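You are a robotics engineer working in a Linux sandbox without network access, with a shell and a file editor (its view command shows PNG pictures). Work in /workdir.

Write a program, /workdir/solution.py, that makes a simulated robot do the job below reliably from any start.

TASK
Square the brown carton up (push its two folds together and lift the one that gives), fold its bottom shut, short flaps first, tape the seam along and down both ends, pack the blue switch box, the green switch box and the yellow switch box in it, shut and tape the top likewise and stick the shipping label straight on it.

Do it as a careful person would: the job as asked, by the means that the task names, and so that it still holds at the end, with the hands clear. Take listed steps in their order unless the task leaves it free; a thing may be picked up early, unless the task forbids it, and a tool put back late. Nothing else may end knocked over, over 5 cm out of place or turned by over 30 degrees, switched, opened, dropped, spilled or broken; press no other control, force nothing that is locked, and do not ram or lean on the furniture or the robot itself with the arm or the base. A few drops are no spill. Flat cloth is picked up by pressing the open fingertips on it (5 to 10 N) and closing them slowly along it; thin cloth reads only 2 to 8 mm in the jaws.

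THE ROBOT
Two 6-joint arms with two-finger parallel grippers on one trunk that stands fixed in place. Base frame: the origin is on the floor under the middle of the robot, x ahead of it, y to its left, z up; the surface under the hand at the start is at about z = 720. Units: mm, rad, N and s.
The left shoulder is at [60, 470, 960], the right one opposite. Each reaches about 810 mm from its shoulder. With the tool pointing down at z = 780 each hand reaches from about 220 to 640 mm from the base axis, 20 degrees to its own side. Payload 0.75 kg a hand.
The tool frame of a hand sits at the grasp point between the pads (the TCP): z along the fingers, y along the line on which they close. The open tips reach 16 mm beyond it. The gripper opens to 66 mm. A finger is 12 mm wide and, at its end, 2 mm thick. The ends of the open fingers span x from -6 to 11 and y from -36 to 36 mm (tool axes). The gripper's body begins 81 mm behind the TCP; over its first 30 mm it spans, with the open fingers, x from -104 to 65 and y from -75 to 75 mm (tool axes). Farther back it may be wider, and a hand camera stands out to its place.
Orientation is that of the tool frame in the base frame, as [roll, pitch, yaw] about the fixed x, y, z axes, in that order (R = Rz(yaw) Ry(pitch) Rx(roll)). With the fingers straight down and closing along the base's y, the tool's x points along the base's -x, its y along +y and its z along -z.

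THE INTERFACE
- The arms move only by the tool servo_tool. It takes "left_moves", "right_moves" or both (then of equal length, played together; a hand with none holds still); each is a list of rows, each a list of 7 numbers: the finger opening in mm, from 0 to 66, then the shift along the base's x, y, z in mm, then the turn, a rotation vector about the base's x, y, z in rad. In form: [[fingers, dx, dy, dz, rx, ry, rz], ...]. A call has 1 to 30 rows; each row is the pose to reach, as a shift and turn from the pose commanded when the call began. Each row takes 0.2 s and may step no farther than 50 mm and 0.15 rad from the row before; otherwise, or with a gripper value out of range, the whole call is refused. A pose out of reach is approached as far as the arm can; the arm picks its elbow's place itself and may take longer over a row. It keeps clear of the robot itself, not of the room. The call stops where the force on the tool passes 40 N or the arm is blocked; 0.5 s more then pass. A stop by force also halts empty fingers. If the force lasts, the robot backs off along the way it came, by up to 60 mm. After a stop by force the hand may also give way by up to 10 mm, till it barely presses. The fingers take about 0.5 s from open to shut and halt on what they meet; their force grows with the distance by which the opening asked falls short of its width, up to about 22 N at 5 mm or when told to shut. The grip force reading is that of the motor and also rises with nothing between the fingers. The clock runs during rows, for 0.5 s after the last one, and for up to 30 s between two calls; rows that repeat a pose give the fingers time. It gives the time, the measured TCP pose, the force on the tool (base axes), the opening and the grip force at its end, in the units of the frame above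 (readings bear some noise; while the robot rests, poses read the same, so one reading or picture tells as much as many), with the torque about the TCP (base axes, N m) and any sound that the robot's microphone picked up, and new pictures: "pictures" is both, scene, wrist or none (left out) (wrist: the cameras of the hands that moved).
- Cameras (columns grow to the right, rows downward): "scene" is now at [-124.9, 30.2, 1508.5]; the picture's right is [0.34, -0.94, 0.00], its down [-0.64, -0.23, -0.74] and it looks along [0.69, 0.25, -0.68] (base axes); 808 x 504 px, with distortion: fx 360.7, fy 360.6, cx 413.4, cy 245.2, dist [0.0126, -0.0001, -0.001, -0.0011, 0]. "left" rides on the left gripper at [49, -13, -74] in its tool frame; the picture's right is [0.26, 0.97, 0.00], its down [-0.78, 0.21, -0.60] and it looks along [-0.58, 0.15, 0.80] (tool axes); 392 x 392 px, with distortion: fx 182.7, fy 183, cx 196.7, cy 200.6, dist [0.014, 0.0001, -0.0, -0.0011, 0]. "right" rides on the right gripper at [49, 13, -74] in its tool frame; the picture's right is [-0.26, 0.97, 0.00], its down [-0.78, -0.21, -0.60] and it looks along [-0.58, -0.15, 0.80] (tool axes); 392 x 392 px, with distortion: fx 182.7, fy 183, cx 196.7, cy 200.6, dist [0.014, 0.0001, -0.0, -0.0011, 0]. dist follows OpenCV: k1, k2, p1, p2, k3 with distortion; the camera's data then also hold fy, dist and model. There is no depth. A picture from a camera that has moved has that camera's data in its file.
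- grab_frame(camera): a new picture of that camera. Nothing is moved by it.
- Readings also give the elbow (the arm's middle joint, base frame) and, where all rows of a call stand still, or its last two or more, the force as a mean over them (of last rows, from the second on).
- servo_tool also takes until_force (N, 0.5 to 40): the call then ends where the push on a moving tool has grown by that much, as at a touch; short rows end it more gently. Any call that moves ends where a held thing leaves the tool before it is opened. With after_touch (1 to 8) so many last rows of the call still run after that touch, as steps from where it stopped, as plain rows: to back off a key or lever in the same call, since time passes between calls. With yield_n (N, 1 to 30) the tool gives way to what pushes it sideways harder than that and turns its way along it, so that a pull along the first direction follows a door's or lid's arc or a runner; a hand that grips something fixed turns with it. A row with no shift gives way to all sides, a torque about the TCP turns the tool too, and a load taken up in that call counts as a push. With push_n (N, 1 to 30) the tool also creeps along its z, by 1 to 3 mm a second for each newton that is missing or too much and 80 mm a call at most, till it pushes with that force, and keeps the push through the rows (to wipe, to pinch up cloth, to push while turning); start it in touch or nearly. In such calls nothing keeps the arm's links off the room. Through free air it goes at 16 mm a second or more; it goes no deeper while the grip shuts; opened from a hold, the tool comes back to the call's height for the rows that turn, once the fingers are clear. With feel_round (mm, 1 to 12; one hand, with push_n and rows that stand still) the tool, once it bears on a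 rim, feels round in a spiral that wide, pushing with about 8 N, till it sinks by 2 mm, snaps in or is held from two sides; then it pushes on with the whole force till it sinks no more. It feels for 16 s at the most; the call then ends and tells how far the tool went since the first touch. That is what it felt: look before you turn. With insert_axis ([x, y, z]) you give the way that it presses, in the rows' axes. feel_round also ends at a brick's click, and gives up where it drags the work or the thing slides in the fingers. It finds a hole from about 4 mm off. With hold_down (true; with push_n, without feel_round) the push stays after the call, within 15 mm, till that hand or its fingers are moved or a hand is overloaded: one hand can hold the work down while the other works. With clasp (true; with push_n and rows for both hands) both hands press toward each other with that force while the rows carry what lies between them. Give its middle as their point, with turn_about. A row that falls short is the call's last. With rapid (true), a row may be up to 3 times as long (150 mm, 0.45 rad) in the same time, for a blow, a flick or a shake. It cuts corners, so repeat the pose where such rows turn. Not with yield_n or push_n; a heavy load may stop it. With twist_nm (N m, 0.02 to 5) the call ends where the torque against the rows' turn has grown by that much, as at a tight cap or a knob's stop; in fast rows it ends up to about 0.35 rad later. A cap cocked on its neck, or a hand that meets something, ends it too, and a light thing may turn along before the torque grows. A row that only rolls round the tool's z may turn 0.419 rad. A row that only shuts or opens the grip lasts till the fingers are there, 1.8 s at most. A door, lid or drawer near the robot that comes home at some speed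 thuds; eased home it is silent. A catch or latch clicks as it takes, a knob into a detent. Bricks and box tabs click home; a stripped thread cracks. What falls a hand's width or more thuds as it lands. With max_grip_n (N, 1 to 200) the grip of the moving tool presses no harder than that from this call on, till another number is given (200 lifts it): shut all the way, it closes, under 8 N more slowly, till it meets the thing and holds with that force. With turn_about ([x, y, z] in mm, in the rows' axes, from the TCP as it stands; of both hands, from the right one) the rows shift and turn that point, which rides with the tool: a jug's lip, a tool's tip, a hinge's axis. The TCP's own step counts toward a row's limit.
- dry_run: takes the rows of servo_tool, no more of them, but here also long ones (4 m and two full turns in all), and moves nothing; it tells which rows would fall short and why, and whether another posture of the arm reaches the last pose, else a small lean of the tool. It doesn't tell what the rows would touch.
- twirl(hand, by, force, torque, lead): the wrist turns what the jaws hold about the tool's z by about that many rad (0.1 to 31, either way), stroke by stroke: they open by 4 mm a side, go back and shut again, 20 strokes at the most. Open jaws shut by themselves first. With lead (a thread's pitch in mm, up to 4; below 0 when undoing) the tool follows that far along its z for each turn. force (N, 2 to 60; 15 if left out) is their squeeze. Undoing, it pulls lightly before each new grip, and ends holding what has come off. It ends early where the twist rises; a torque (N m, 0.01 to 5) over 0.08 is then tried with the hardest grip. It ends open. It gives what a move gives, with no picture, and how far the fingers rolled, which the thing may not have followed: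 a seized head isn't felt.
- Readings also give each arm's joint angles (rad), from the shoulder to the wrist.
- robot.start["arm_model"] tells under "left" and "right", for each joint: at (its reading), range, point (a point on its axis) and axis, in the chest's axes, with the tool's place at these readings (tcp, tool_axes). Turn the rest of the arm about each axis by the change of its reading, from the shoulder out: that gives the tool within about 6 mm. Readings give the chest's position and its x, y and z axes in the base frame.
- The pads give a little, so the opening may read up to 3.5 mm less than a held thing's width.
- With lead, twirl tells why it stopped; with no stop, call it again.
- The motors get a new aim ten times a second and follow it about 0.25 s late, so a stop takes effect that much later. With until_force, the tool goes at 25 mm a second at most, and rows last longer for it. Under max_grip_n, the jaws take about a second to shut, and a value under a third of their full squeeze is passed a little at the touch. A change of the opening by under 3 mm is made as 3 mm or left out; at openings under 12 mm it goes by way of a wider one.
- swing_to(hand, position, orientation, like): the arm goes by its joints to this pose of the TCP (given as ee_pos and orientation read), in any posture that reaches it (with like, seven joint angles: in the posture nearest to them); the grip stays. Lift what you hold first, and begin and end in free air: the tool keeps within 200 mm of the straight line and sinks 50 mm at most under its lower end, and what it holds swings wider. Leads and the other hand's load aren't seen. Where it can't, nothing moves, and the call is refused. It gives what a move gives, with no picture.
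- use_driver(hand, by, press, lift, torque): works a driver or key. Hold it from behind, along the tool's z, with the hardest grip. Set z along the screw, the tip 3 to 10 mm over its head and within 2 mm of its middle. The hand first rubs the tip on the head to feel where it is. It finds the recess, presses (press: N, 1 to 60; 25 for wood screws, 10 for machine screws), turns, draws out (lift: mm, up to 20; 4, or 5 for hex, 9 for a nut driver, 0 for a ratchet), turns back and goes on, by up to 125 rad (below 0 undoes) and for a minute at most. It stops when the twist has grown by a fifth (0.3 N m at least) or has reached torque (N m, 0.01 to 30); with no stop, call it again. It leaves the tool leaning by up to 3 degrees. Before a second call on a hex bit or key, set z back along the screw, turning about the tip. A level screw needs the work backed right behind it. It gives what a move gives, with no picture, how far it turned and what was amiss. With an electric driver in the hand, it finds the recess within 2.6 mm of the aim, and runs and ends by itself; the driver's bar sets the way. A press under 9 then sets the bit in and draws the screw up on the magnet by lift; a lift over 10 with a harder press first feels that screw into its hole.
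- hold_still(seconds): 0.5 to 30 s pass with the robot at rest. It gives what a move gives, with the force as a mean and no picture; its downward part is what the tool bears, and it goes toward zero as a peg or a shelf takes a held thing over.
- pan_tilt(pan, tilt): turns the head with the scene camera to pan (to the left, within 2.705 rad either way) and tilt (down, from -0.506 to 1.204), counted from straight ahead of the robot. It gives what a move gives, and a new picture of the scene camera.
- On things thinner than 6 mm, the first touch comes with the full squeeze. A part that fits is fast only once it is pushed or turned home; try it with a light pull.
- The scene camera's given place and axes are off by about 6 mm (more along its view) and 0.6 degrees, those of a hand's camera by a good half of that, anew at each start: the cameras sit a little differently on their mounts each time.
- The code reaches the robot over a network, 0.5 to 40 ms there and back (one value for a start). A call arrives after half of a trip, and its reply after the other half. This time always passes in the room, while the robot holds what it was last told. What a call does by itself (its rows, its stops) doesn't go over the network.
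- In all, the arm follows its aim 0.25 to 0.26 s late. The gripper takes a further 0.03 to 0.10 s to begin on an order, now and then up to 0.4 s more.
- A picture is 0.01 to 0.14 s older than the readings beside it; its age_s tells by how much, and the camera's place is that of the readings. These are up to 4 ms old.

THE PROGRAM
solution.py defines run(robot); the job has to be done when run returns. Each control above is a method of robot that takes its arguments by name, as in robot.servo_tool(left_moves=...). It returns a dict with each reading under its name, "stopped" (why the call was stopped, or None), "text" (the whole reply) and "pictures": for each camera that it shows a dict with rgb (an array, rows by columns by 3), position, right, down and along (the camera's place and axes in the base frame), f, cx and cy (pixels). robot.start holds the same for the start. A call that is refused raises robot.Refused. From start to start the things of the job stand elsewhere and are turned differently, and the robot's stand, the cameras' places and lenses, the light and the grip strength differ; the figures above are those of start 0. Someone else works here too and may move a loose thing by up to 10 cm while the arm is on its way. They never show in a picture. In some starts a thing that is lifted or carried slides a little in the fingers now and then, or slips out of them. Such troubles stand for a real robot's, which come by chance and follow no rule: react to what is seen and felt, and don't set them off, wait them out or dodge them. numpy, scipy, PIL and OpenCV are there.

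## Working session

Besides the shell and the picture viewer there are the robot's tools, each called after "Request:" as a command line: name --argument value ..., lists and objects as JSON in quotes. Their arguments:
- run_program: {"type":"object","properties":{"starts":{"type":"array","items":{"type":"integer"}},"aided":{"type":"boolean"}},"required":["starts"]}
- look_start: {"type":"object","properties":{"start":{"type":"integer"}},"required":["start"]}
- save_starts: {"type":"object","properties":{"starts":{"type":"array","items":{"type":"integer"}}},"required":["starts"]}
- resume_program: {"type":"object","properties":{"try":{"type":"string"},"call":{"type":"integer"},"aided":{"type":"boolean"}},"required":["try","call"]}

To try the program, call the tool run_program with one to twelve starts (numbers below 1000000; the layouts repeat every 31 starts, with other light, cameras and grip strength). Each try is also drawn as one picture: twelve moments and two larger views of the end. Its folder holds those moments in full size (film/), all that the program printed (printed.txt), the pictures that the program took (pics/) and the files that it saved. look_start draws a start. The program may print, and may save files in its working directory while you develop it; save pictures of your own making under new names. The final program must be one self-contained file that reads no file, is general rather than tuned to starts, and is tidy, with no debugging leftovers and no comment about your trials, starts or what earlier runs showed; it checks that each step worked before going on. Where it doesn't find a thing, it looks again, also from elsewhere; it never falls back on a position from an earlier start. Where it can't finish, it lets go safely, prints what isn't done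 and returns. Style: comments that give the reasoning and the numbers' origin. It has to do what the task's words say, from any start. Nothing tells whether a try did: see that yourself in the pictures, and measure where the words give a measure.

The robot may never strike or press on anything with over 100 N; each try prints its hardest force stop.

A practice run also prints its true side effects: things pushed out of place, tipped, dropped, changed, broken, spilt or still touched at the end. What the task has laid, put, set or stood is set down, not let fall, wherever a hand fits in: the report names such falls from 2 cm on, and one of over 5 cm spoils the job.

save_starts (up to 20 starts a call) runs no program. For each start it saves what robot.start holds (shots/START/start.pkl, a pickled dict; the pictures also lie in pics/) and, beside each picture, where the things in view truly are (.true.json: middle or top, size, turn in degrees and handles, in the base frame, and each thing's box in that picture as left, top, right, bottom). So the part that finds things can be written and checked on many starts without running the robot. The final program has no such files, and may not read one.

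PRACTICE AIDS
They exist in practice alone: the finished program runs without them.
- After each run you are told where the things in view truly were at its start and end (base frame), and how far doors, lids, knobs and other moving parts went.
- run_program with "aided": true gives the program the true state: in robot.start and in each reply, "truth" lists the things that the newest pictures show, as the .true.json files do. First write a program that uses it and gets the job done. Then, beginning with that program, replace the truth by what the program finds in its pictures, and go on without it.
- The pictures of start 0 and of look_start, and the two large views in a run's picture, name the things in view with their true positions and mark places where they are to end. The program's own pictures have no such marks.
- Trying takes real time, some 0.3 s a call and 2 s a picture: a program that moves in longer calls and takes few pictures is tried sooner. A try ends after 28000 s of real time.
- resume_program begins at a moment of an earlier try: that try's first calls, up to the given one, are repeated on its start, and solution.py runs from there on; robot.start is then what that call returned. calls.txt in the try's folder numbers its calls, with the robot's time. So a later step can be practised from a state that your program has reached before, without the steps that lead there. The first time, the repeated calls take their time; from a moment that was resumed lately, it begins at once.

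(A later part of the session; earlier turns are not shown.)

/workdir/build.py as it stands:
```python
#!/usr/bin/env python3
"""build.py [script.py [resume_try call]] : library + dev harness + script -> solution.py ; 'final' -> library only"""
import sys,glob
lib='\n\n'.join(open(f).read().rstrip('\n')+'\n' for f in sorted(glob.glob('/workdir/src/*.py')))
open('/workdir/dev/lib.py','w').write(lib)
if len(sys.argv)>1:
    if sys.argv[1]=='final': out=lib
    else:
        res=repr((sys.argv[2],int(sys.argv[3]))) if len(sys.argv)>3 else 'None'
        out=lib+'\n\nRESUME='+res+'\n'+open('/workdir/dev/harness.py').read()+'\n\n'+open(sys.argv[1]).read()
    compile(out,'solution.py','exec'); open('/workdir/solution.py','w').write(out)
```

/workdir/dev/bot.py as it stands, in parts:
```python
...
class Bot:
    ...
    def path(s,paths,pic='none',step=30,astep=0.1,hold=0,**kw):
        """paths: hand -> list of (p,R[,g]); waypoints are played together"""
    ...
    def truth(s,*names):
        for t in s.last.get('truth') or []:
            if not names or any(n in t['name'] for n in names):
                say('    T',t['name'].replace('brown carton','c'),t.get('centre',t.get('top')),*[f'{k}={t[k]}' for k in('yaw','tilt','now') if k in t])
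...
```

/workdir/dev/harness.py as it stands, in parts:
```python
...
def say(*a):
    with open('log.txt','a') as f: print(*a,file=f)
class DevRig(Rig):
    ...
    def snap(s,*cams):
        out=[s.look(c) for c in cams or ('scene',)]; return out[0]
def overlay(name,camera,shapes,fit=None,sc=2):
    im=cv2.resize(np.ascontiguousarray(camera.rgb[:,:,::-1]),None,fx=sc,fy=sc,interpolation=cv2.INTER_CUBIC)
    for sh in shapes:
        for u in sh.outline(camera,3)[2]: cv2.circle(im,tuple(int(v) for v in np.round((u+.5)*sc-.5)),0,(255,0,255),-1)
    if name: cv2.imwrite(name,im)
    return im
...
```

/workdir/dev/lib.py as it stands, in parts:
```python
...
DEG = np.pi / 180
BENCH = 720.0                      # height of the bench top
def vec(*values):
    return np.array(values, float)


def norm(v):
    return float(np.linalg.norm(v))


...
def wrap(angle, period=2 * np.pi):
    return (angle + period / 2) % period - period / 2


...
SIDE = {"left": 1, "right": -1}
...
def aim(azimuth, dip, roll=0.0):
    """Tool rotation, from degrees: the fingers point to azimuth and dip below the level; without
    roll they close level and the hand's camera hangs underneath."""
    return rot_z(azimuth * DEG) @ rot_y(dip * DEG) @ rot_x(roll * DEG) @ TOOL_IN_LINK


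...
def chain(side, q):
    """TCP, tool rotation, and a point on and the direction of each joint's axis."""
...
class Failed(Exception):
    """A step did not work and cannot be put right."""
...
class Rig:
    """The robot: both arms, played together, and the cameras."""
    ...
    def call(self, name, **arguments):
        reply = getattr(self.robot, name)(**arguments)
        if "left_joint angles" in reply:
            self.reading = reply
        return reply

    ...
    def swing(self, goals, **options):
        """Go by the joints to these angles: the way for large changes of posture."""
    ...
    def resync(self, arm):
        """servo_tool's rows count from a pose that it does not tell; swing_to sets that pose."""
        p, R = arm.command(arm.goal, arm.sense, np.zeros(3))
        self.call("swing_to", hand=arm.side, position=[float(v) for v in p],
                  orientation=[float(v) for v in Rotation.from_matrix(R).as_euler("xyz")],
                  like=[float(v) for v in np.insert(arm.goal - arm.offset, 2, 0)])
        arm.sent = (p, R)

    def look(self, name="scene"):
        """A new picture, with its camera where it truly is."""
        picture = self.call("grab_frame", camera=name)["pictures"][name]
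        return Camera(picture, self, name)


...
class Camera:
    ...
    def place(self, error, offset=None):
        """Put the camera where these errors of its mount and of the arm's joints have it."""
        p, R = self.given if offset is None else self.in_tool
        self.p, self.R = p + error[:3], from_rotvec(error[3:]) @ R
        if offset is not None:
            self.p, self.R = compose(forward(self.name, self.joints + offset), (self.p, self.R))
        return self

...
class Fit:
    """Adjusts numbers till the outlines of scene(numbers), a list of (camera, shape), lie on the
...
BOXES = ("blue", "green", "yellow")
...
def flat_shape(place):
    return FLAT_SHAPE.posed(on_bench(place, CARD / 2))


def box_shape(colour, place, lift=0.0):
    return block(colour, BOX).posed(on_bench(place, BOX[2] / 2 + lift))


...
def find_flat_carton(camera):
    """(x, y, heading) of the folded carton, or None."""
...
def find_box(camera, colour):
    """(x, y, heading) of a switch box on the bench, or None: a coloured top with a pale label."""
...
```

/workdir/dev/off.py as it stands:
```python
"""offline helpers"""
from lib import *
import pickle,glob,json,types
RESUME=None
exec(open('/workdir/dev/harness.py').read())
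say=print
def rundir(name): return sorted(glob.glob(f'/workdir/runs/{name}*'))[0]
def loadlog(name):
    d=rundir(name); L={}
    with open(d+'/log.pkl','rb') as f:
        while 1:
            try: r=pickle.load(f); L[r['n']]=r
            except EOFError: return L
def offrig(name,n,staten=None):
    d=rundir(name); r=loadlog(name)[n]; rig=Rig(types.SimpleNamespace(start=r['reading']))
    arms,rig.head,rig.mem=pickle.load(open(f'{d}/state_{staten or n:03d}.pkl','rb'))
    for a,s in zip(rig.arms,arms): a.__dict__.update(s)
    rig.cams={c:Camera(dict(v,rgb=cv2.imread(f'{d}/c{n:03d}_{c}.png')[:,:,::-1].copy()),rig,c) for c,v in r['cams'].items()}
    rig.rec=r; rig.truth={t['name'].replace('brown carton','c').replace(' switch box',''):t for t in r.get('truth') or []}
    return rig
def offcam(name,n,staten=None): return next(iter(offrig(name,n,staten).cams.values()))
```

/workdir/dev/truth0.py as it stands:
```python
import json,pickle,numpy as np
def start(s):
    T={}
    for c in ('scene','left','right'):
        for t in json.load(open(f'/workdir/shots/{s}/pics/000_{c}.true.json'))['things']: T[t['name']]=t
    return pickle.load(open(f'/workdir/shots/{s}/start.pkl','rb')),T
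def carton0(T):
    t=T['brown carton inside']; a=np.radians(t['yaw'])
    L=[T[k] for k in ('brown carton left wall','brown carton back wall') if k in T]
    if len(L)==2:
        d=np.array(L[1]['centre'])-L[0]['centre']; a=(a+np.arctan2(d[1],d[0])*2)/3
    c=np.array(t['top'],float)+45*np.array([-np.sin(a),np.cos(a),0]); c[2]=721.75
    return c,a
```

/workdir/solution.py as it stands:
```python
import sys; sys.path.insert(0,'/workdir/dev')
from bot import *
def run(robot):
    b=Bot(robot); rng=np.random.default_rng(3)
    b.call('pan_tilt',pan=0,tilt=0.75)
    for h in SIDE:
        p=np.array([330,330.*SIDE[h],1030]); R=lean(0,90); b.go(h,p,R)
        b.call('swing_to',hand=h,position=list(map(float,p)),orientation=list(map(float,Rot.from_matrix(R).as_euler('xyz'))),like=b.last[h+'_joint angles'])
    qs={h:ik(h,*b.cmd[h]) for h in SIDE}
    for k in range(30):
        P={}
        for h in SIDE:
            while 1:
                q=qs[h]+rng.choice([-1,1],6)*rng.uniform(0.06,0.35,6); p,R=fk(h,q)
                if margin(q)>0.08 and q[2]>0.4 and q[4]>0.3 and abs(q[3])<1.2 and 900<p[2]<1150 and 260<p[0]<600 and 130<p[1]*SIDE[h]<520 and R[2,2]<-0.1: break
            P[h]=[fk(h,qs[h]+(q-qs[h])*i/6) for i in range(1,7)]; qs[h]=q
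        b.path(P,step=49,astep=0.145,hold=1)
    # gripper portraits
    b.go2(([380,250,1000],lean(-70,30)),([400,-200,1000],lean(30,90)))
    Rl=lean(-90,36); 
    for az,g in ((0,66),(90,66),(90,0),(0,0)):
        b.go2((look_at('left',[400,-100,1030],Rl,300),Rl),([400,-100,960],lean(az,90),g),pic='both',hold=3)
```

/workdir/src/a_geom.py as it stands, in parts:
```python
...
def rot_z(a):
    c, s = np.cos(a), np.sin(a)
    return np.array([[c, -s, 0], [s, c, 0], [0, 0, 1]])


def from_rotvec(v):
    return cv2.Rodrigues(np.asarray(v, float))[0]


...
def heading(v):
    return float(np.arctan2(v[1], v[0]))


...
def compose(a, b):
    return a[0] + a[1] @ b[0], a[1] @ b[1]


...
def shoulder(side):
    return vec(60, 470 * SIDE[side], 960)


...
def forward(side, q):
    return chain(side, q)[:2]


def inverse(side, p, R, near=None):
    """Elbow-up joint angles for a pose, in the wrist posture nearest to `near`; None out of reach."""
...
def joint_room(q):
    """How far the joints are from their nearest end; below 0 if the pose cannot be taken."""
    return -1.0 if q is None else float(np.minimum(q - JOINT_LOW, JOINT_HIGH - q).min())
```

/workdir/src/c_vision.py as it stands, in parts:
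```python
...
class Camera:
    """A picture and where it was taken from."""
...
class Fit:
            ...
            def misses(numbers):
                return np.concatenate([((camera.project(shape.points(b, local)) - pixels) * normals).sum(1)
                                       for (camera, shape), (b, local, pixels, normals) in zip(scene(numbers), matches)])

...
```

View /workdir/start0/pics/000_scene.png

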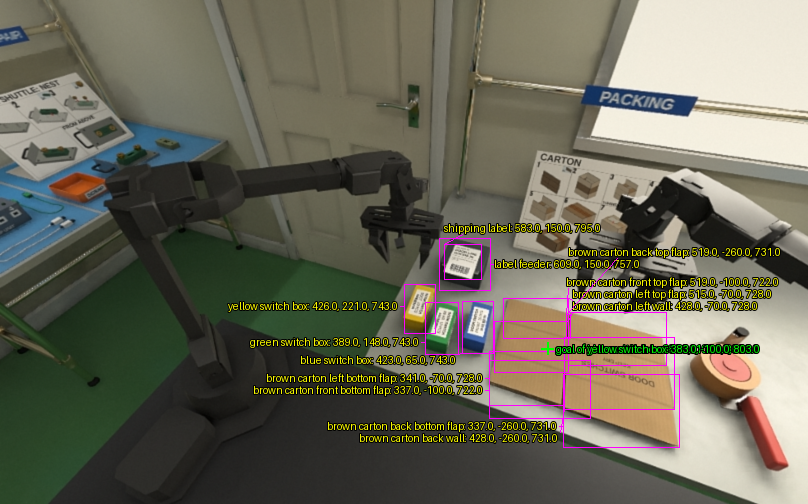

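```bash
cd /workdir; cat summ.py; cat dev/study5.py; ls runs; python3 - <<'E'
import sys; sys.path.insert(0,'dev')
from truth0 import *
for s in range(31):
    d,T=start(s); c,a=carton0(T)
    g=T.get('tape gun'); f=T.get('label feeder')
    print(s,'C',c[:2].round(),round(np.degrees(a)),'B',[(int(T[n+' switch box']['centre'][0]),int(T[n+' switch box']['centre'][1]),int(T[n+' switch box']['yaw'])) for n in('blue','green','yellow')],'F',f and (f['centre'][:2],f['yaw']),'G',g and (g['centre'][:2],g['yaw']))
E
```

```text
import json,pickle,glob,sys
for s in range(31):
    T={}
    try:
        for c in ('scene','left','right'):
            for t in json.load(open(f'shots/{s}/pics/000_{c}.true.json'))['things']: T[t['name']]=t
    except: continue
    d=pickle.load(open(f'shots/{s}/start.pkl','rb'))
    print(s, d['head pan, tilt'], d['left_ee_pos'], d['right_ee_pos'], d['pictures']['scene']['position'])
    for n,t in T.items():
        if 'size' in t: print('    ',n,t.get('centre',t.get('top')),t['size'],t['yaw'],t.get('foot_top_z'))
exec(open('study3.py').read().split('for s in')[0])
for s in (15,3):
  L=pickle.load(open(f'/workdir/runs/008_start{s}/log.pkl','rb'))
  for h in SIDE:
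    E=[];S=[];G=[];prev=None
    for r in L[4:35]:
        q=q6(r[h+'_joint angles']); qc=ik(h,*r['cmd'][h],q)
        if prev is not None: E.append(q-qc);S.append(np.sign(qc-prev));G.append(grav(h,q))
        prev=qc
    E,S,G=map(np.array,(E,S,G)); o=[]
    for j in range(6):
        A=np.stack([np.ones(len(E)),G[:,j],S[:,j],S[:,j]*abs(G[:,j])],1); 
        if j in(0,5): A[:,[1,3]]=0
        c=np.linalg.lstsq(A,E[:,j],rcond=1e-4)[0]
        o.append('%5.1f %4.1f %5.1f %4.1f (%.1f)'%(*(c*1000),1000*np.std(E[:,j]-A@c)))
    print(s,h[0],'|'.join(o)); 
print(G.min(0),G.max(0))
002_start1
004_start15
005_start15
006_start1
006_start15
006_start26
007_start15
008_start15
008_start3
0 C [ 428. -100.] -90 B [(423, 65, 2), (389, 148, -177), (426, 221, -176)] F ([609.0, 150.0], -90.0) G None
1 C [376. -74.] -87 B [(446, 123, 10), (434, 207, 2), (428, 296, 9)] F ([634.0, 214.0], -105.0) G None
2 C [ 381. -178.] -97 B [(403, 21, 11), (429, 101, -1), (419, 177, 177)] F ([603.0, 81.0], -121.0) G None
3 C [ 378. -200.] -90 B [(373, -35, 2), (379, 51, -1), (345, 143, 27)] F ([559.0, 50.0], -90.0) G None
4 C [ 450. -116.] -71 B [(444, 58, 1), (434, 129, -2), (482, 228, 32)] F ([650.0, 167.0], -69.0) G None
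5 C [ 304. -234.] -70 B [(323, -37, -6), (352, 58, -9), (353, 150, -1)] F ([525.0, 2.0], -119.0) G None
6 C [ 335. -232.] -74 B [(402, -39, 19), (370, 60, -14), (413, 147, 6)] F ([574.0, 76.0], -74.0) G None
7 C [ 463. -222.] -108 B [(406, -22, -1), (320, 59, -10), (376, 149, -6)] F ([589.0, 21.0], -78.0) G None
8 C [ 378. -150.] -90 B [(373, 15, 2), (379, 101, -1), (380, 194, -8)] F ([559.0, 100.0], -90.0) G None
9 C [ 378. -150.] -90 B [(373, 15, 2), (379, 101, -1), (373, 187, 1)] F ([559.0, 100.0], -90.0) G None
10 C [ 467. -135.] -93 B [(438, 64, -3), (454, 155, -8), (438, 232, -1)] F ([634.0, 178.0], -112.0) G None
11 C [ 483. -175.] -119 B [(439, 13, 10), (345, 145, -9), (458, 154, -88)] F ([607.0, 122.0], -108.0) G None
12 C [ 409. -219.] 7 B [(366, -22, 16), (403, 72, 4), (325, 186, -175)] F ([579.0, 88.0], -88.0) G None
13 C [ 428. -150.] -90 B [(480, 36, 113), (356, 96, 177), (423, 187, 1)] F ([609.0, 100.0], -90.0) G None
14 C [ 348. -133.] -99 B [(314, 74, -4), (379, 151, -1), (394, 234, -165)] F ([560.0, 87.0], -92.0) G None
15 C [ 378. -100.] -90 B [(373, 65, 2), (379, 151, -1), (373, 237, 1)] F ([559.0, 150.0], -90.0) G None
16 C [ 481. -187.] -79 B [(486, 12, 1), (350, 60, -18), (526, 195, -178)] F None G None
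17 C [ 378. -150.] -90 B [(373, 15, 2), (517, 201, -1), (350, 122, -140)] F ([559.0, 100.0], -90.0) G None
18 C [ 453. -180.] -79 B [(298, 106, -93), (500, 53, 150), (406, 181, 14)] F ([656.0, 70.0], -78.0) G None
19 C [ 418. -220.] -100 B [(342, -35, 3), (335, 62, -1), (402, 139, 8)] F ([548.0, 20.0], -92.0) G None
20 C [422. -75.] -88 B [(418, 128, 167), (504, 242, 90), (330, 297, 4)] F ([691.0, 126.0], -85.0) G None
21 C [ 389. -129.] -88 B [(443, 74, 1), (421, 199, 106), (329, 232, 87)] F ([605.0, 101.0], -118.0) G None
22 C [483.  10.] -99 B [(287, 55, -92), (397, 218, -6), (416, 320, 11)] F ([587.0, 287.0], -105.0) G None
23 C [ 375. -161.] 0 B [(352, 13, -3), (360, 105, 4), (329, 194, 9)] F ([534.0, 71.0], -98.0) G None
24 C [ 378. -200.] -90 B [(373, -35, 2), (379, 51, -1), (340, 120, 2)] F ([559.0, 50.0], -90.0) G None
25 C [468. -85.] -75 B [(409, 110, -174), (377, 215, 3), (419, 296, -177)] F ([680.0, 115.0], -79.0) G None
26 C [442. -38.] -92 B [(385, 123, 2), (330, 205, 0), (469, 224, -20)] F ([658.0, 163.0], -61.0) G None
27 C [ 435. -160.] -97 B [(376, 0, -171), (452, 116, 156), (315, 151, -92)] F ([609.0, 47.0], -96.0) G None
28 C [ 324. -179.] -65 B [(381, 8, 3), (293, 126, 77), (433, 181, 12)] F ([533.0, 40.0], -101.0) G None
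29 C [ 335. -157.] -1 B [(383, 28, -2), (392, 104, 0), (375, 195, 1)] F ([585.0, 103.0], -118.0) G None
30 C [404. -64.] -112 B [(381, 121, -1), (350, 199, 179), (372, 292, 9)] F ([629.0, 105.0], -77.0) G None
```

```bash
cd /workdir; python3 build.py; cat > dev/t_views.py <<'E'
from off import *; from truth0 import *
import itertools
d,T=start(0); rig=Rig(types.SimpleNamespace(start=d))
IN={s:Camera(d['pictures'][s],rig,s).in_tool for s in SIDE}
print(IN)
def viewq(side,target,az,dip,roll,dist):
    s=SIDE[side]; base=heading(target-shoulder(side))/DEG
    R=aim(base+s*az,dip,s*roll); p=target-R@(vec(49,0,-74)+dist*vec(-.58,0,.81))
    q=inverse(side,p,R)
    if q is None or joint_room(q)<0.15 or p[2]<880 or q[4]<0.25 or abs(q[3])>1.9 or abs(q[5])>2.3: return None
    w=p-R[:,2]*130
    if p[0]>600 or w[0]<170 and w[2]<1050: return None
    return q
def pts(T):
    c,a=carton0(T); P=[c+rot_z(a)@vec(x,y,5) for x in(-110,80,270) for y in(-131,0,131) if (x,y)!=(80,0)]
    for n in BOXES:
        b=T[n+' switch box']; P+=[vec(*b['centre'])+rot_z(b['yaw']*DEG)@vec(x,0,15) for x in(-55,55)]
    return np.array(P),c+rot_z(a)@vec(80,0,0)
SP=np.r_[vec(1.5,.7,.7,2.5,1.5,2.5)*DEG,[3.5]*3,[.3*DEG]*3,8,8,1*DEG,.002]
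def cam(side,q,x):
    p,R=IN[side]; return compose(forward(side,q+x[:6]),(p+x[6:9],from_rotvec(x[9:12])@R))
def world(P,x): 
    c=vec(400,-100,720); return c+(P-c)@rot_z(x[14]).T*(1+x[15])+vec(x[12],x[13],0)
def J(side,q,P):
    def f(x):
        p,R=cam(side,q,x); l=(world(P,x)-p)@R; return l[:,:2]/l[:,2:]*183,l[:,2]
    u,z=f(np.zeros(16)); ok=(np.abs(u)<185).all(1)&(z>0)&~((u[:,1]>0)&(np.abs(u[:,0])>30)&(u[:,1]>60))
    return np.stack([((f(s*1e-3)[0]-u)[ok]).ravel()*1e3 for s in np.diag(SP)],1)/0.5
def W(side):
    s=SIDE[side]; rows=[]
    for p,R in [((400,s*100,780),aim(0,90)),((420,-100,800),aim(-s*60,45)),((420,-100,800),aim(-s*30,20,90)),((480,s*300,760),aim(0,90)),((400,-50,850),aim(-s*70,10,0)),((400,-50,850),aim(-s*50,60,90))]:
        q=inverse(side,vec(*p),R)
        if q is None: continue
        f=lambda x: forward(side,q+x[:6])[0]-world(vec(*p)[None],x)[0]
        rows.append(np.stack([(f(s*1e-3)-f(0*s))*1e3 for s in np.diag(SP)],1))
    return np.vstack(rows)/np.sqrt(len(rows))
C=list(itertools.product((-50,-25,0,25,50),(50,70,90,110,125),(-80,-40,0,40,80),(260,340,440)))
lay=[]
for s in range(0,31,3):
    P,mid=pts(start(s)[1])
    for side in SIDE:
        tg=vec(400,70,720) if side=='left' else vec(410,-170,720)
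        lay.append((side,P,tg))
I={}
for c in C:
    o=[]
    for side,P,tg in lay:
        q=viewq(side,tg,*c)
        if q is None: break
        j=J(side,q,P); o.append(j.T@j)
    else: I[c]=np.array(o)
print(len(I)); Ws=np.array([W(l[0]) for l in lay]); N=np.tile(np.eye(16),(len(lay),1,1))
cost=lambda N: np.sqrt(np.einsum('nij,njk,nik->n',Ws,np.linalg.inv(N),Ws)).mean()
sel=[]
for k in range(8):
    c=min(I,key=lambda c:cost(N+I[c]) if c not in sel else 99); N=N+I[c]; sel.append(c); print(c,round(cost(N),2),np.round(viewq('left',lay[0][2],*c),2),forward('left',viewq('left',lay[0][2],*c))[0],forward('right',viewq('right',lay[1][2],*c))[0])
print(np.sqrt(np.diag(np.linalg.inv(N[0])))*SP/np.r_[[DEG]*6,1,1,1,[DEG]*3,1,1,DEG,.001])
E
cd dev; time python3 t_views.py
```

```text
{'left': (array([ 49.2, -13. , -73.1]), array([[ 0.3, -0.8, -0.6],
       [ 1. ,  0.2,  0.2],
       [-0. , -0.6,  0.8]])), 'right': (array([ 49.4,  13.1, -74.2]), array([[-0.3, -0.8, -0.6],
       [ 1. , -0.2, -0.2],
       [-0. , -0.6,  0.8]]))}
91
(25, 110, 0, 260) 7.3 [0.8 0.8 1.  0.1 1.7 0.4] [355.5  90.4 883.2] [ 362.9 -183.2  883.2]
(50, 70, 80, 340) 3.47 [ 1.   0.   2.2 -0.4  0.8 -0.2] [306.  215.4 900.5] [ 294.3 -298.8  900.5]
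(50, 110, 80, 340) 1.79 [ 0.5  0.6  1.1  0.2  1.7 -0.9] [443.8 216.2 918.1] [ 430.3 -321.3  918.1]
(-50, 50, -80, 440) 1.2 [ 0.2 -0.3  2.6  0.8  1.  -0.7] [234.8 310.  913.3] [ 209.1 -381.1  913.3]
(-25, 70, -80, 340) 0.96 [1.1 0.1 2.1 0.1 0.6 1.1] [234.6 121.1 900.5] [ 238.6 -194.5  900.5]
(50, 70, 40, 440) 0.83 [ 1.5 -0.2  2.2 -0.4  1.1  1. ] [154.1 201.  931.3] [ 146.6 -260.8  931.3]
(-25, 90, 80, 340) 0.75 [ 0.6  1.   0.4  0.   1.8 -2.1] [533.9 133.5 921.4] [ 532.3 -253.7  921.4]
(-50, 110, -80, 340) 0.7 [ 1.2  0.6  1.1 -0.2  1.7  0.9] [248.6  50.4 918.1] [ 263.6 -126.8  918.1]
[0.5 0.1 0.1 0.  0.  0.3 0.5 0.5 0.7 0.1 0.1 0.3 5.3 3.2 0.5 1.8]
real	0m7.494s
user	0m7.076s
sys	0m0.234s
```

```bash
cd /workdir; cat > src/f_survey.py <<'E'
# ----------------------------------------------------------------------------------------------
# The survey.  The hands are up to 6 degrees and 2 cm from where they read, so each first looks at
# the carton and the boxes from all sides; the errors are those that make all pictures agree.
# ----------------------------------------------------------------------------------------------
PARKED = vec(-0.35, -0.45, 1.95, 0, 1.45, 0)       # drawn back and turned out, off the head's view
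HEAD = {"pan": -0.15, "tilt": 0.9}                 # shows all of the bench that the hands reach
# Azimuth from the shoulder's, dip, roll and distance: a set in which no two errors look alike.
VIEWS = ((-50, 50, -80, 440), (50, 70, 80, 340), (-25, 90, 80, 340), (50, 110, 80, 340),
         (25, 110, 0, 260), (-50, 110, -80, 340), (50, 70, 40, 440), (-25, 70, -80, 340))
VIEW_SPOT = {"left": vec(400, 70, BENCH), "right": vec(410, -170, BENCH)}
CAMERA_AT, CAMERA_ALONG = vec(49, 0, -74), vec(-0.58, 0, 0.81)
ARM_SPREAD = np.r_[vec(1.5, 0.7, 0.7, 2.5, 1.5, 2.5) * DEG, [3.5] * 3, [0.3 * DEG] * 3]
HEAD_SPREAD = np.r_[[6.0] * 3, [0.5 * DEG] * 3]


def park(rig, *arms):
    rig.swing({arm: PARKED for arm in arms or rig.arms})


def viewing(spot, R, distance):
    """The pose with this rotation whose camera looks at the spot."""
    return spot - R @ (CAMERA_AT + distance * CAMERA_ALONG), R


def find_parts(camera):
    places = {colour: find_box(camera, colour) for colour in BOXES}
    places["carton"] = find_flat_carton(camera)
    return {name: place for name, place in places.items() if place is not None}


def part_shape(name, place):
    return flat_shape(place) if name == "carton" else box_shape(name, place)


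def take_views(rig, arm):
    spot, s, views = VIEW_SPOT[arm.side], SIDE[arm.side], []
    for azimuth, dip, roll, distance in VIEWS:
        R = aim(heading(spot - shoulder(arm.side)) / DEG + s * azimuth, dip, s * roll)
        rig.swing({arm: inverse(arm.side, *viewing(spot, R, distance))}, rest=1)
        views.append(rig.look(arm.side))
    park(rig, arm)
    return views


def calibrate(rig, scene, views, places):
    """Fit the cameras' and joints' errors together with the places of the things."""
    errors = {}
    for side, cameras in views.items():
        shapes = [part_shape(*item) for item in places.items()]
        errors[side] = Fit(lambda x: [(camera.place(x[6:], x[:6]), shape) for camera in cameras for shape in shapes],
                           np.zeros(12), ARM_SPREAD, (40, 28, 20, 14, 10), spacing=14).x

    def everything(x):
        cameras = [scene.place(x[:6])] + [camera.place(x[at + 6:at + 12], x[at:at + 6])
                                          for side, at in (("left", 6), ("right", 18)) for camera in views[side]]
        shapes = [part_shape(name, place) for name, place in zip(places, x[30:].reshape(-1, 3))]
        return [(camera, shape) for camera in cameras for shape in shapes]

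    seen = np.concatenate(list(places.values()))
    fit = Fit(everything, np.r_[np.zeros(6), errors["left"], errors["right"], seen],
              np.r_[HEAD_SPREAD, ARM_SPREAD, ARM_SPREAD, [30, 30, 0.1] * len(places)],
              (12, 8, 6, 4, 3), prior=np.r_[np.zeros(30), seen])
    rig.head = fit.x[:6]
    for arm, error in zip(rig.arms, (fit.x[6:18], fit.x[18:30])):
        arm.goal = arm.goal - arm.offset + error[:6]
        arm.offset, arm.mount = error[:6], error[6:]
    return fit, dict(zip(places, fit.x[30:].reshape(-1, 3)))


def survey(rig):
    for arm in rig.arms:
        rig.resync(arm)
    park(rig)
    rig.call("pan_tilt", **HEAD)
    after = find_parts(rig.look())
    for _ in range(3):
        before, views = after, {arm.side: take_views(rig, arm) for arm in rig.arms}
        scene = rig.look()
        after = find_parts(scene)
        # Only what lay still all the while is of use.
        still = {name: place for name, place in after.items()
                 if name in before and norm(place[:2] - before[name][:2]) < 3}
        if "carton" in still:
            fit, places = calibrate(rig, scene, views, still)
            if fit.share > 0.4:
                return fit, places
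    raise Failed("the hands' cameras could not be matched with the head's")
E
cat > dev/s1.py <<'E'
def main(rig):
    fit,places=survey(rig); rig.mem['places']=places
    say('share',fit.share,'rms',np.median(np.abs(fit.misses)))
    for a in rig.arms: say(a.side,a.offset/DEG,a.mount[:3],a.mount[3:]/DEG)
    say('head',rig.head[:3],rig.head[3:]/DEG)
    for k,p in places.items():
        t=rig.truth['c' if k=='carton' else k] if ('c' if k=='carton' else k) in rig.truth else None
        if t: print(k,vec(*(p[:2]-t['centre'][:2]),wrap(p[2]-t['yaw']*DEG,np.pi)/DEG),end=' ')
    print(round(fit.share,2),_time.process_time())
    rig.snap()
E
python3 build.py dev/s1.py; python3 -c "
import sys; sys.path.insert(0,'dev')
from lib import *
print(forward('left',PARKED),chain('left',PARKED)[2])"
```

```text
(array([ 304.62004106,  559.29328539, 1081.21155882]), array([[-0.92218426, -0.34289781,  0.17887784],
       [-0.33662353,  0.93937271,  0.06529551],
       [-0.19042265,  0.        , -0.9817022 ]])) [[  60.          470.          960.        ]
 [  60.          470.          960.        ]
 [ -12.20773484  443.64211924 1256.03632826]
 [ 268.89813665  546.25377239 1277.25748876]
 [ 268.89813665  546.25377239 1277.25748876]
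 [ 268.89813665  546.25377239 1277.25748876]]
```

Request:
run_program --starts '[1,10,26]' --aided true

```text
start 1: the program ran to its end; ended at 65 s after 41 calls; force stops 0; side effects: none; picture: runs/009_start1/film.png
truly, at the start (base frame, mm): blue switch box middle [446.0, 123.0, 743.0], turned 10.0 degrees; brown carton inside top [331.0, -77.0, 803.0], turned -87.0 degrees; green switch box middle [434.0, 207.0, 743.0], turned 2.0 degrees; yellow switch box middle [428.0, 296.0, 743.0], turned 9.0 degrees; shipping label middle [609.0, 221.0, 795.0], turned -105.0 degrees; brown carton left wall middle [373.0, -44.0, 728.0], turned to 2.0 degrees (shut 90.0, open 0.0); brown carton left bottom flap middle [286.0, -49.0, 728.0], turned to 0.0 degrees (shut 90.0, open 0.0); brown carton front bottom flap middle [284.0, -80.0, 722.0], turned to 0.0 degrees (shut 90.0, open 0.0); brown carton left top flap middle [461.0, -39.0, 728.0], turned to 0.0 degrees (shut 90.0, open 0.0); brown carton front top flap middle [466.0, -69.0, 722.0], turned to 0.0 degrees (shut 90.0, open 0.0); brown carton back wall middle [385.0, -234.0, 731.0], turned to 178.0 degrees (shut 90.0, open 0.0); brown carton back bottom flap middle [293.0, -239.0, 731.0], turned to 0.0 degrees (shut 90.0, open 0.0); brown carton back top flap middle [476.0, -229.0, 731.0], turned to 0.0 degrees (shut 90.0, open 0.0); label feeder middle [634.0, 214.0, 757.0], turned -105.0 degrees
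truly, at the end (base frame, mm): brown carton middle [375.0, -74.0, 722.0], turned -87.0 degrees; blue switch box middle [446.0, 123.0, 743.0], turned 10.0 degrees; brown carton inside top [331.0, -77.0, 803.0], turned -87.0 degrees; green switch box middle [434.0, 207.0, 743.0], turned 2.0 degrees; yellow switch box middle [428.0, 296.0, 743.0], turned 9.0 degrees; shipping label middle [609.0, 221.0, 795.0], turned -105.0 degrees; red tape gun middle [449.0, -437.0, 749.0], turned -5.0 degrees
truly, parts that move: brown carton left wall turns from 90 (shut) to 0 (open) degrees: 2 at the start, 2 to 2 on the way, 2 at the end; brown carton left bottom flap turns from 90 (shut) to 0 (open) degrees: 0 at the start, 0 to 0 on the way, 0 at the end; brown carton front bottom flap turns from 90 (shut) to 0 (open) degrees: 0 at the start, 0 to 0 on the way, 0 at the end; brown carton left top flap turns from 90 (shut) to 0 (open) degrees: 0 at the start, 0 to 0 on the way, 0 at the end; brown carton front top flap turns from 90 (shut) to 0 (open) degrees: 0 at the start, 0 to 0 on the way, 0 at the end; brown carton back wall turns from 90 (shut) to 0 (open) degrees: 178 at the start, 178 to 178 on the way, 178 at the end; brown carton back bottom flap turns from 90 (shut) to 0 (open) degrees: 0 at the start, 0 to 0 on the way, 0 at the end; brown carton back top flap turns from 90 (shut) to 0 (open) degrees: 0 at the start, 0 to 0 on the way, 0 at the end
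blue [4.8 0.9 0.1] green [3.7 1.5 0.2] yellow [ 2.8  2.9 -0. ] carton [ 4.3 -0.4  0.5] 0.59 12.4282086

start 10: the program ran to its end; ended at 66 s after 41 calls; force stops 0; side effects: none; picture: runs/009_start10/film.png
truly, at the start (base frame, mm): brown carton middle [466.0, -136.0, 722.0], turned -93.0 degrees; blue switch box middle [438.0, 64.0, 743.0], turned -3.0 degrees; brown carton inside top [422.0, -133.0, 803.0], turned -93.0 degrees; green switch box middle [454.0, 155.0, 743.0], turned -8.0 degrees; yellow switch box middle [438.0, 232.0, 743.0], turned -1.0 degrees; shipping label middle [610.0, 188.0, 795.0], turned -112.0 degrees; brown carton left bottom flap middle [381.0, -101.0, 728.0], turned to 0.0 degrees (shut 90.0, open 0.0); brown carton front bottom flap middle [375.0, -131.0, 722.0], turned to 0.0 degrees (shut 90.0, open 0.0); brown carton left wall middle [468.0, -106.0, 728.0], turned to 2.0 degrees (shut 90.0, open 0.0); brown carton back bottom flap middle [366.0, -290.0, 731.0], turned to 0.0 degrees (shut 90.0, open 0.0); brown carton back wall middle [458.0, -296.0, 731.0], turned to 178.0 degrees (shut 90.0, open 0.0); brown carton left top flap middle [555.0, -111.0, 728.0], turned to 0.0 degrees (shut 90.0, open 0.0); brown carton front top flap middle [558.0, -141.0, 722.0], turned to 0.0 degrees (shut 90.0, open 0.0); brown carton back top flap middle [549.0, -301.0, 731.0], turned to 0.0 degrees (shut 90.0, open 0.0); label feeder middle [634.0, 178.0, 757.0], turned -112.0 degrees; red tape gun middle [427.0, -484.0, 749.0], turned 8.0 degrees
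truly, at the end (base frame, mm): brown carton middle [466.0, -136.0, 722.0], turned -93.0 degrees; blue switch box middle [438.0, 64.0, 743.0], turned -3.0 degrees; brown carton inside top [422.0, -133.0, 803.0], turned -93.0 degrees; green switch box middle [454.0, 155.0, 743.0], turned -8.0 degrees; yellow switch box middle [438.0, 232.0, 743.0], turned -1.0 degrees; shipping label middle [610.0, 188.0, 795.0], turned -112.0 degrees; red tape gun middle [427.0, -484.0, 749.0], turned 8.0 degrees; brown carton right bottom flap middle [369.0, -321.0, 725.0], turned to -0.0 degrees (shut 90.0, open 0.0)
truly, parts that move: brown carton left bottom flap turns from 90 (shut) to 0 (open) degrees: 0 at the start, 0 to 0 on the way, 0 at the end; brown carton front bottom flap turns from 90 (shut) to 0 (open) degrees: 0 at the start, 0 to 0 on the way, 0 at the end; brown carton left wall turns from 90 (shut) to 0 (open) degrees: 2 at the start, 2 to 2 on the way, 2 at the end; brown carton back bottom flap turns from 90 (shut) to 0 (open) degrees: 0 at the start, 0 to 0 on the way, 0 at the end; brown carton back wall turns from 90 (shut) to 0 (open) degrees: 178 at the start, 178 to 178 on the way, 178 at the end; brown carton left top flap turns from 90 (shut) to 0 (open) degrees: 0 at the start, 0 to 0 on the way, 0 at the end; brown carton front top flap turns from 90 (shut) to 0 (open) degrees: 0 at the start, 0 to 0 on the way, 0 at the end; brown carton back top flap turns from 90 (shut) to 0 (open) degrees: 0 at the start, 0 to 0 on the way, 0 at the end
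blue [-1.7 -3.2  0.5] green [-2.5 -2.1 -0.1] yellow [-2.8 -1.7  0.6] carton [-2.3 -5.  -0.2] 0.57 12.496538711

start 26: the program ran to its end; ended at 67 s after 41 calls; force stops 0; side effects: none; picture: runs/009_start26/film.png
truly, at the start (base frame, mm): blue switch box middle [385.0, 123.0, 743.0], turned 2.0 degrees; brown carton inside top [397.0, -37.0, 803.0], turned -92.0 degrees; green switch box middle [330.0, 205.0, 743.0], turned 0.0 degrees; yellow switch box middle [469.0, 224.0, 743.0], turned -20.0 degrees; shipping label middle [636.0, 151.0, 795.0], turned -61.0 degrees; brown carton left bottom flap middle [355.0, -5.0, 728.0], turned to 0.0 degrees (shut 90.0, open 0.0); brown carton front bottom flap middle [350.0, -35.0, 722.0], turned to 0.0 degrees (shut 90.0, open 0.0); brown carton back bottom flap middle [346.0, -195.0, 731.0], turned to 0.0 degrees (shut 90.0, open 0.0); brown carton left wall middle [442.0, -8.0, 728.0], turned to 2.0 degrees (shut 90.0, open 0.0); brown carton back wall middle [437.0, -198.0, 731.0], turned to 178.0 degrees (shut 90.0, open 0.0); label feeder middle [658.0, 163.0, 757.0], turned -61.0 degrees; brown carton left top flap middle [530.0, -10.0, 728.0], turned to 0.0 degrees (shut 90.0, open 0.0); brown carton front top flap middle [533.0, -40.0, 722.0], turned to 0.0 degrees (shut 90.0, open 0.0); brown carton back top flap middle [529.0, -200.0, 731.0], turned to 0.0 degrees (shut 90.0, open 0.0)
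truly, at the end (base frame, mm): blue switch box middle [385.0, 123.0, 743.0], turned 2.0 degrees; brown carton inside top [397.0, -37.0, 803.0], turned -92.0 degrees; green switch box middle [330.0, 205.0, 743.0], turned 0.0 degrees; yellow switch box middle [469.0, 224.0, 743.0], turned -20.0 degrees; shipping label middle [636.0, 151.0, 795.0], turned -61.0 degrees; red tape gun middle [446.0, -431.0, 749.0], turned -8.0 degrees
truly, parts that move: brown carton left bottom flap turns from 90 (shut) to 0 (open) degrees: 0 at the start, 0 to 0 on the way, 0 at the end; brown carton front bottom flap turns from 90 (shut) to 0 (open) degrees: 0 at the start, 0 to 0 on the way, 0 at the end; brown carton back bottom flap turns from 90 (shut) to 0 (open) degrees: 0 at the start, 0 to 0 on the way, 0 at the end; brown carton left wall turns from 90 (shut) to 0 (open) degrees: 2 at the start, 2 to 2 on the way, 2 at the end; brown carton back wall turns from 90 (shut) to 0 (open) degrees: 178 at the start, 178 to 178 on the way, 178 at the end; brown carton left top flap turns from 90 (shut) to 0 (open) degrees: 0 at the start, 0 to 0 on the way, 0 at the end; brown carton front top flap turns from 90 (shut) to 0 (open) degrees: 0 at the start, 0 to 0 on the way, 0 at the end; brown carton back top flap turns from 90 (shut) to 0 (open) degrees: 0 at the start, 0 to 0 on the way, 0 at the end
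blue [ 7.7  2.4 -0.1] green [ 6.2  2.5 -0.2] yellow [7.6 3.  0.3] carton [8.3 1.6 0.6] 0.59 12.562955207
```

```bash
cd /workdir; grep -v '^#' runs/009_start26/log.txt; grep '^#' runs/009_start26/log.txt | cut -c1-150 | head -12; cat > dev/t_cal.py <<'E'
from off import *; from truth0 import *
import sys
def load(name):
    L=loadlog(name); views={'left':[],'right':[]}; sc=[]
    for n,r in L.items():
        if r['what']=='grab_frame':
            c=offcam(name,n,1)
            (sc if c.name=='scene' else views[c.name]).append(c)
    return offrig(name,1),sc,views
if __name__=='__main__':
  name=sys.argv[1]; rig,sc,views=load(name); places=find_parts(sc[1]); fit,pl=calibrate(rig,sc[1],views,places)
  sh=[part_shape(*i) for i in pl.items()]
  ims=[np.rot90(overlay(None,c,sh,sc=1),2) for s in views for c in views[s]]
  cv2.imwrite('/workdir/v/a.png',np.vstack([np.hstack(ims[k:k+4]) for k in (0,4,8,12)]))
  print(fit.doubt[:30]/np.r_[1,1,1,[DEG]*9,1,1,1,[DEG]*9,1,1,1,[DEG]*3],fit.doubt[30:])
  i=0
  for k,m in enumerate(fit.matches):
    e=fit.misses[i:i+len(m[0])]; i+=len(e)
    if k%4==0: print()
    print('%3d %5.2f %4.2f'%(len(e),np.median(e) if len(e) else 0,np.median(np.abs(e)) if len(e) else 0),end=' | ')
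E
cd dev; python3 t_cal.py 009_start26
```

```text
share 0.5865465213746857 rms 0.26510081701794064
left [ 1.   0.2 -0.1 -2.4 -2.2 -3.2] [ 2.4 -3.1 -0.2] [-0.1 -0.3  0.1]
right [ 0.3  0.3 -0.5 -0.3 -1.7  0.5] [-1.9 -1.1 -1.1] [-0.  -0.4  0. ]
head [ 6.1  0.7 -2.6] [ 0.  -0.1  0.1]
real time 96 cpu 13
#3 t5.5 l tip[ 305.6  558.8 1065.1] e[ 0.5 -0.7  0. ] a[ 0.1 -0.  -0.3] F[2.6 0.4 0.8] w66.1 
#3 t5.5 r tip[ 305.9 -558.6 1066.6] e[0.7 0.8 1.6] a[ 0.  -0.1  0.1] F[ 2.7 -0.6  1.1] w66.1 
#6 t12.2 l tip[231.5 300.  902.3] e[ 0.8 -0.7  1.6] a[0.4 0.2 0.2] F[1.  0.8 1.1] w66.1 
#8 t15.4 l tip[310.5 217.  884.2] e[-0.5 -0.9 -1. ] a[ 0.3 -0.  -0.1] F[-1.1  2.4  0.4] w66.1 
#10 t18.8 l tip[538.8 134.6 908.7] e[2.5 0.2 3.3] a[-0.4 -0.3  0.1] F[-0.1  0.4  0.4] w66.1 
#12 t21.8 l tip[438.2 217.7 904.1] e[ 0.3 -1.   0.9] a[ 0.1 -0.  -0.2] F[ 6.  -3.6  0.2] w66.1 
#14 t24.2 l tip[347.6  92.9 868.3] e[-0.9 -0.9 -0.7] a[ 0.2 -0.1 -0.3] F[-4.4  4.3  0.4] w66.1 
#16 t25.8 l tip[246.3  55.9 904.4] e[-0.9 -0.6  1.2] a[-0.2  0.2 -0.3] F[ 1.5 -6.1 -0.4] w66.1 
#18 t28.0 l tip[156.9 204.  915.1] e[-0.9  1.4 -0.5] a[ 0.  -0.  -0.2] F[ 0.7 -3.1 -0.2] w66.1 
#20 t30.4 l tip[233.1 116.2 885. ] e[-0.4  0.7 -0.3] a[-0.   0.2  0.2] F[-1.6  3.4  0.7] w66.1 
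#22 t33.8 l tip[ 303.6  558.7 1063.4] e[-1.5 -0.7 -1.6] a[-0.2  0.1  0. ] F[-0.1  0.  -2.6] w66.1 
#23 t36.5 r tip[ 206.7 -372.   900.5] e[ 0.  -0.8 -0.2] a[-0.3 -0.2 -0.3] F[ 1.7 -1.1  0.4] w66.1 
[2.8 4.1 2.7 0.2 0.2 0.2 0.  0.1 0.1 0.  0.  0.3 0.4 0.5 0.5 0.1 0.1 0.3 0.  0.1 0.1 0.  0.  0.3 0.3 0.6 0.7 0.1 0.1 0.3] [0.5 0.4 0.  0.5 0.4 0.  0.6 0.4 0.  0.4 0.3 0. ]

 42  0.51 0.51 |  40  0.37 0.39 |  38  0.11 0.47 | 154 -0.02 0.11 | 
 25  0.94 0.94 |  27  0.59 0.59 |  36  0.04 0.31 |  88  0.38 0.41 | 
 38  0.57 0.57 |  26  0.38 0.38 |  42  0.20 0.34 | 137  0.05 0.19 | 
 34  1.14 1.14 |   0  0.00 0.00 |  35  0.41 0.62 | 137  0.04 0.50 | 
 32  0.07 0.20 |  31  0.01 0.43 |  18  0.04 0.12 | 143 -0.07 0.21 | 
 40  0.69 0.84 |  38  0.23 0.45 |  24 -0.17 0.20 | 119 -0.47 0.48 | 
 33  0.08 0.17 |  39 -0.06 0.35 |  22  0.03 0.36 |  79 -0.04 0.12 | 
 37  0.19 0.47 |  44  0.12 0.40 |  19  0.21 0.43 | 104  0.25 0.25 | 
 46  0.32 0.33 |  24  0.09 0.14 |  16 -0.80 0.80 | 102 -0.04 0.15 | 
 16  0.72 0.72 |  22  0.55 0.64 |   2 -0.09 0.09 | 112  0.09 0.13 | 
 31  0.55 0.55 |   7  0.24 0.43 |  19  0.01 0.12 |  97 -0.04 0.21 | 
 15  0.39 0.39 |   9  0.29 0.44 |  12  0.74 0.74 | 119 -0.14 0.18 | 
 18  0.65 0.65 |   6  0.42 0.42 |  22  0.25 0.55 | 106  0.05 0.19 | 
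  0  0.00 0.00 |   0  0.00 0.00 |   0  0.00 0.00 |  97 -0.16 0.18 | 
  6  0.21 0.31 |   0  0.00 0.00 |   0  0.00 0.00 |  90  0.07 0.15 | 
  3  0.26 0.26 |   0  0.00 0.00 |   0  0.00 0.00 | 106  0.04 0.08 | 
 41  0.43 0.44 |   3  0.25 0.25 |   8 -0.04 0.21 | 107  0.06 0.15 | 
```

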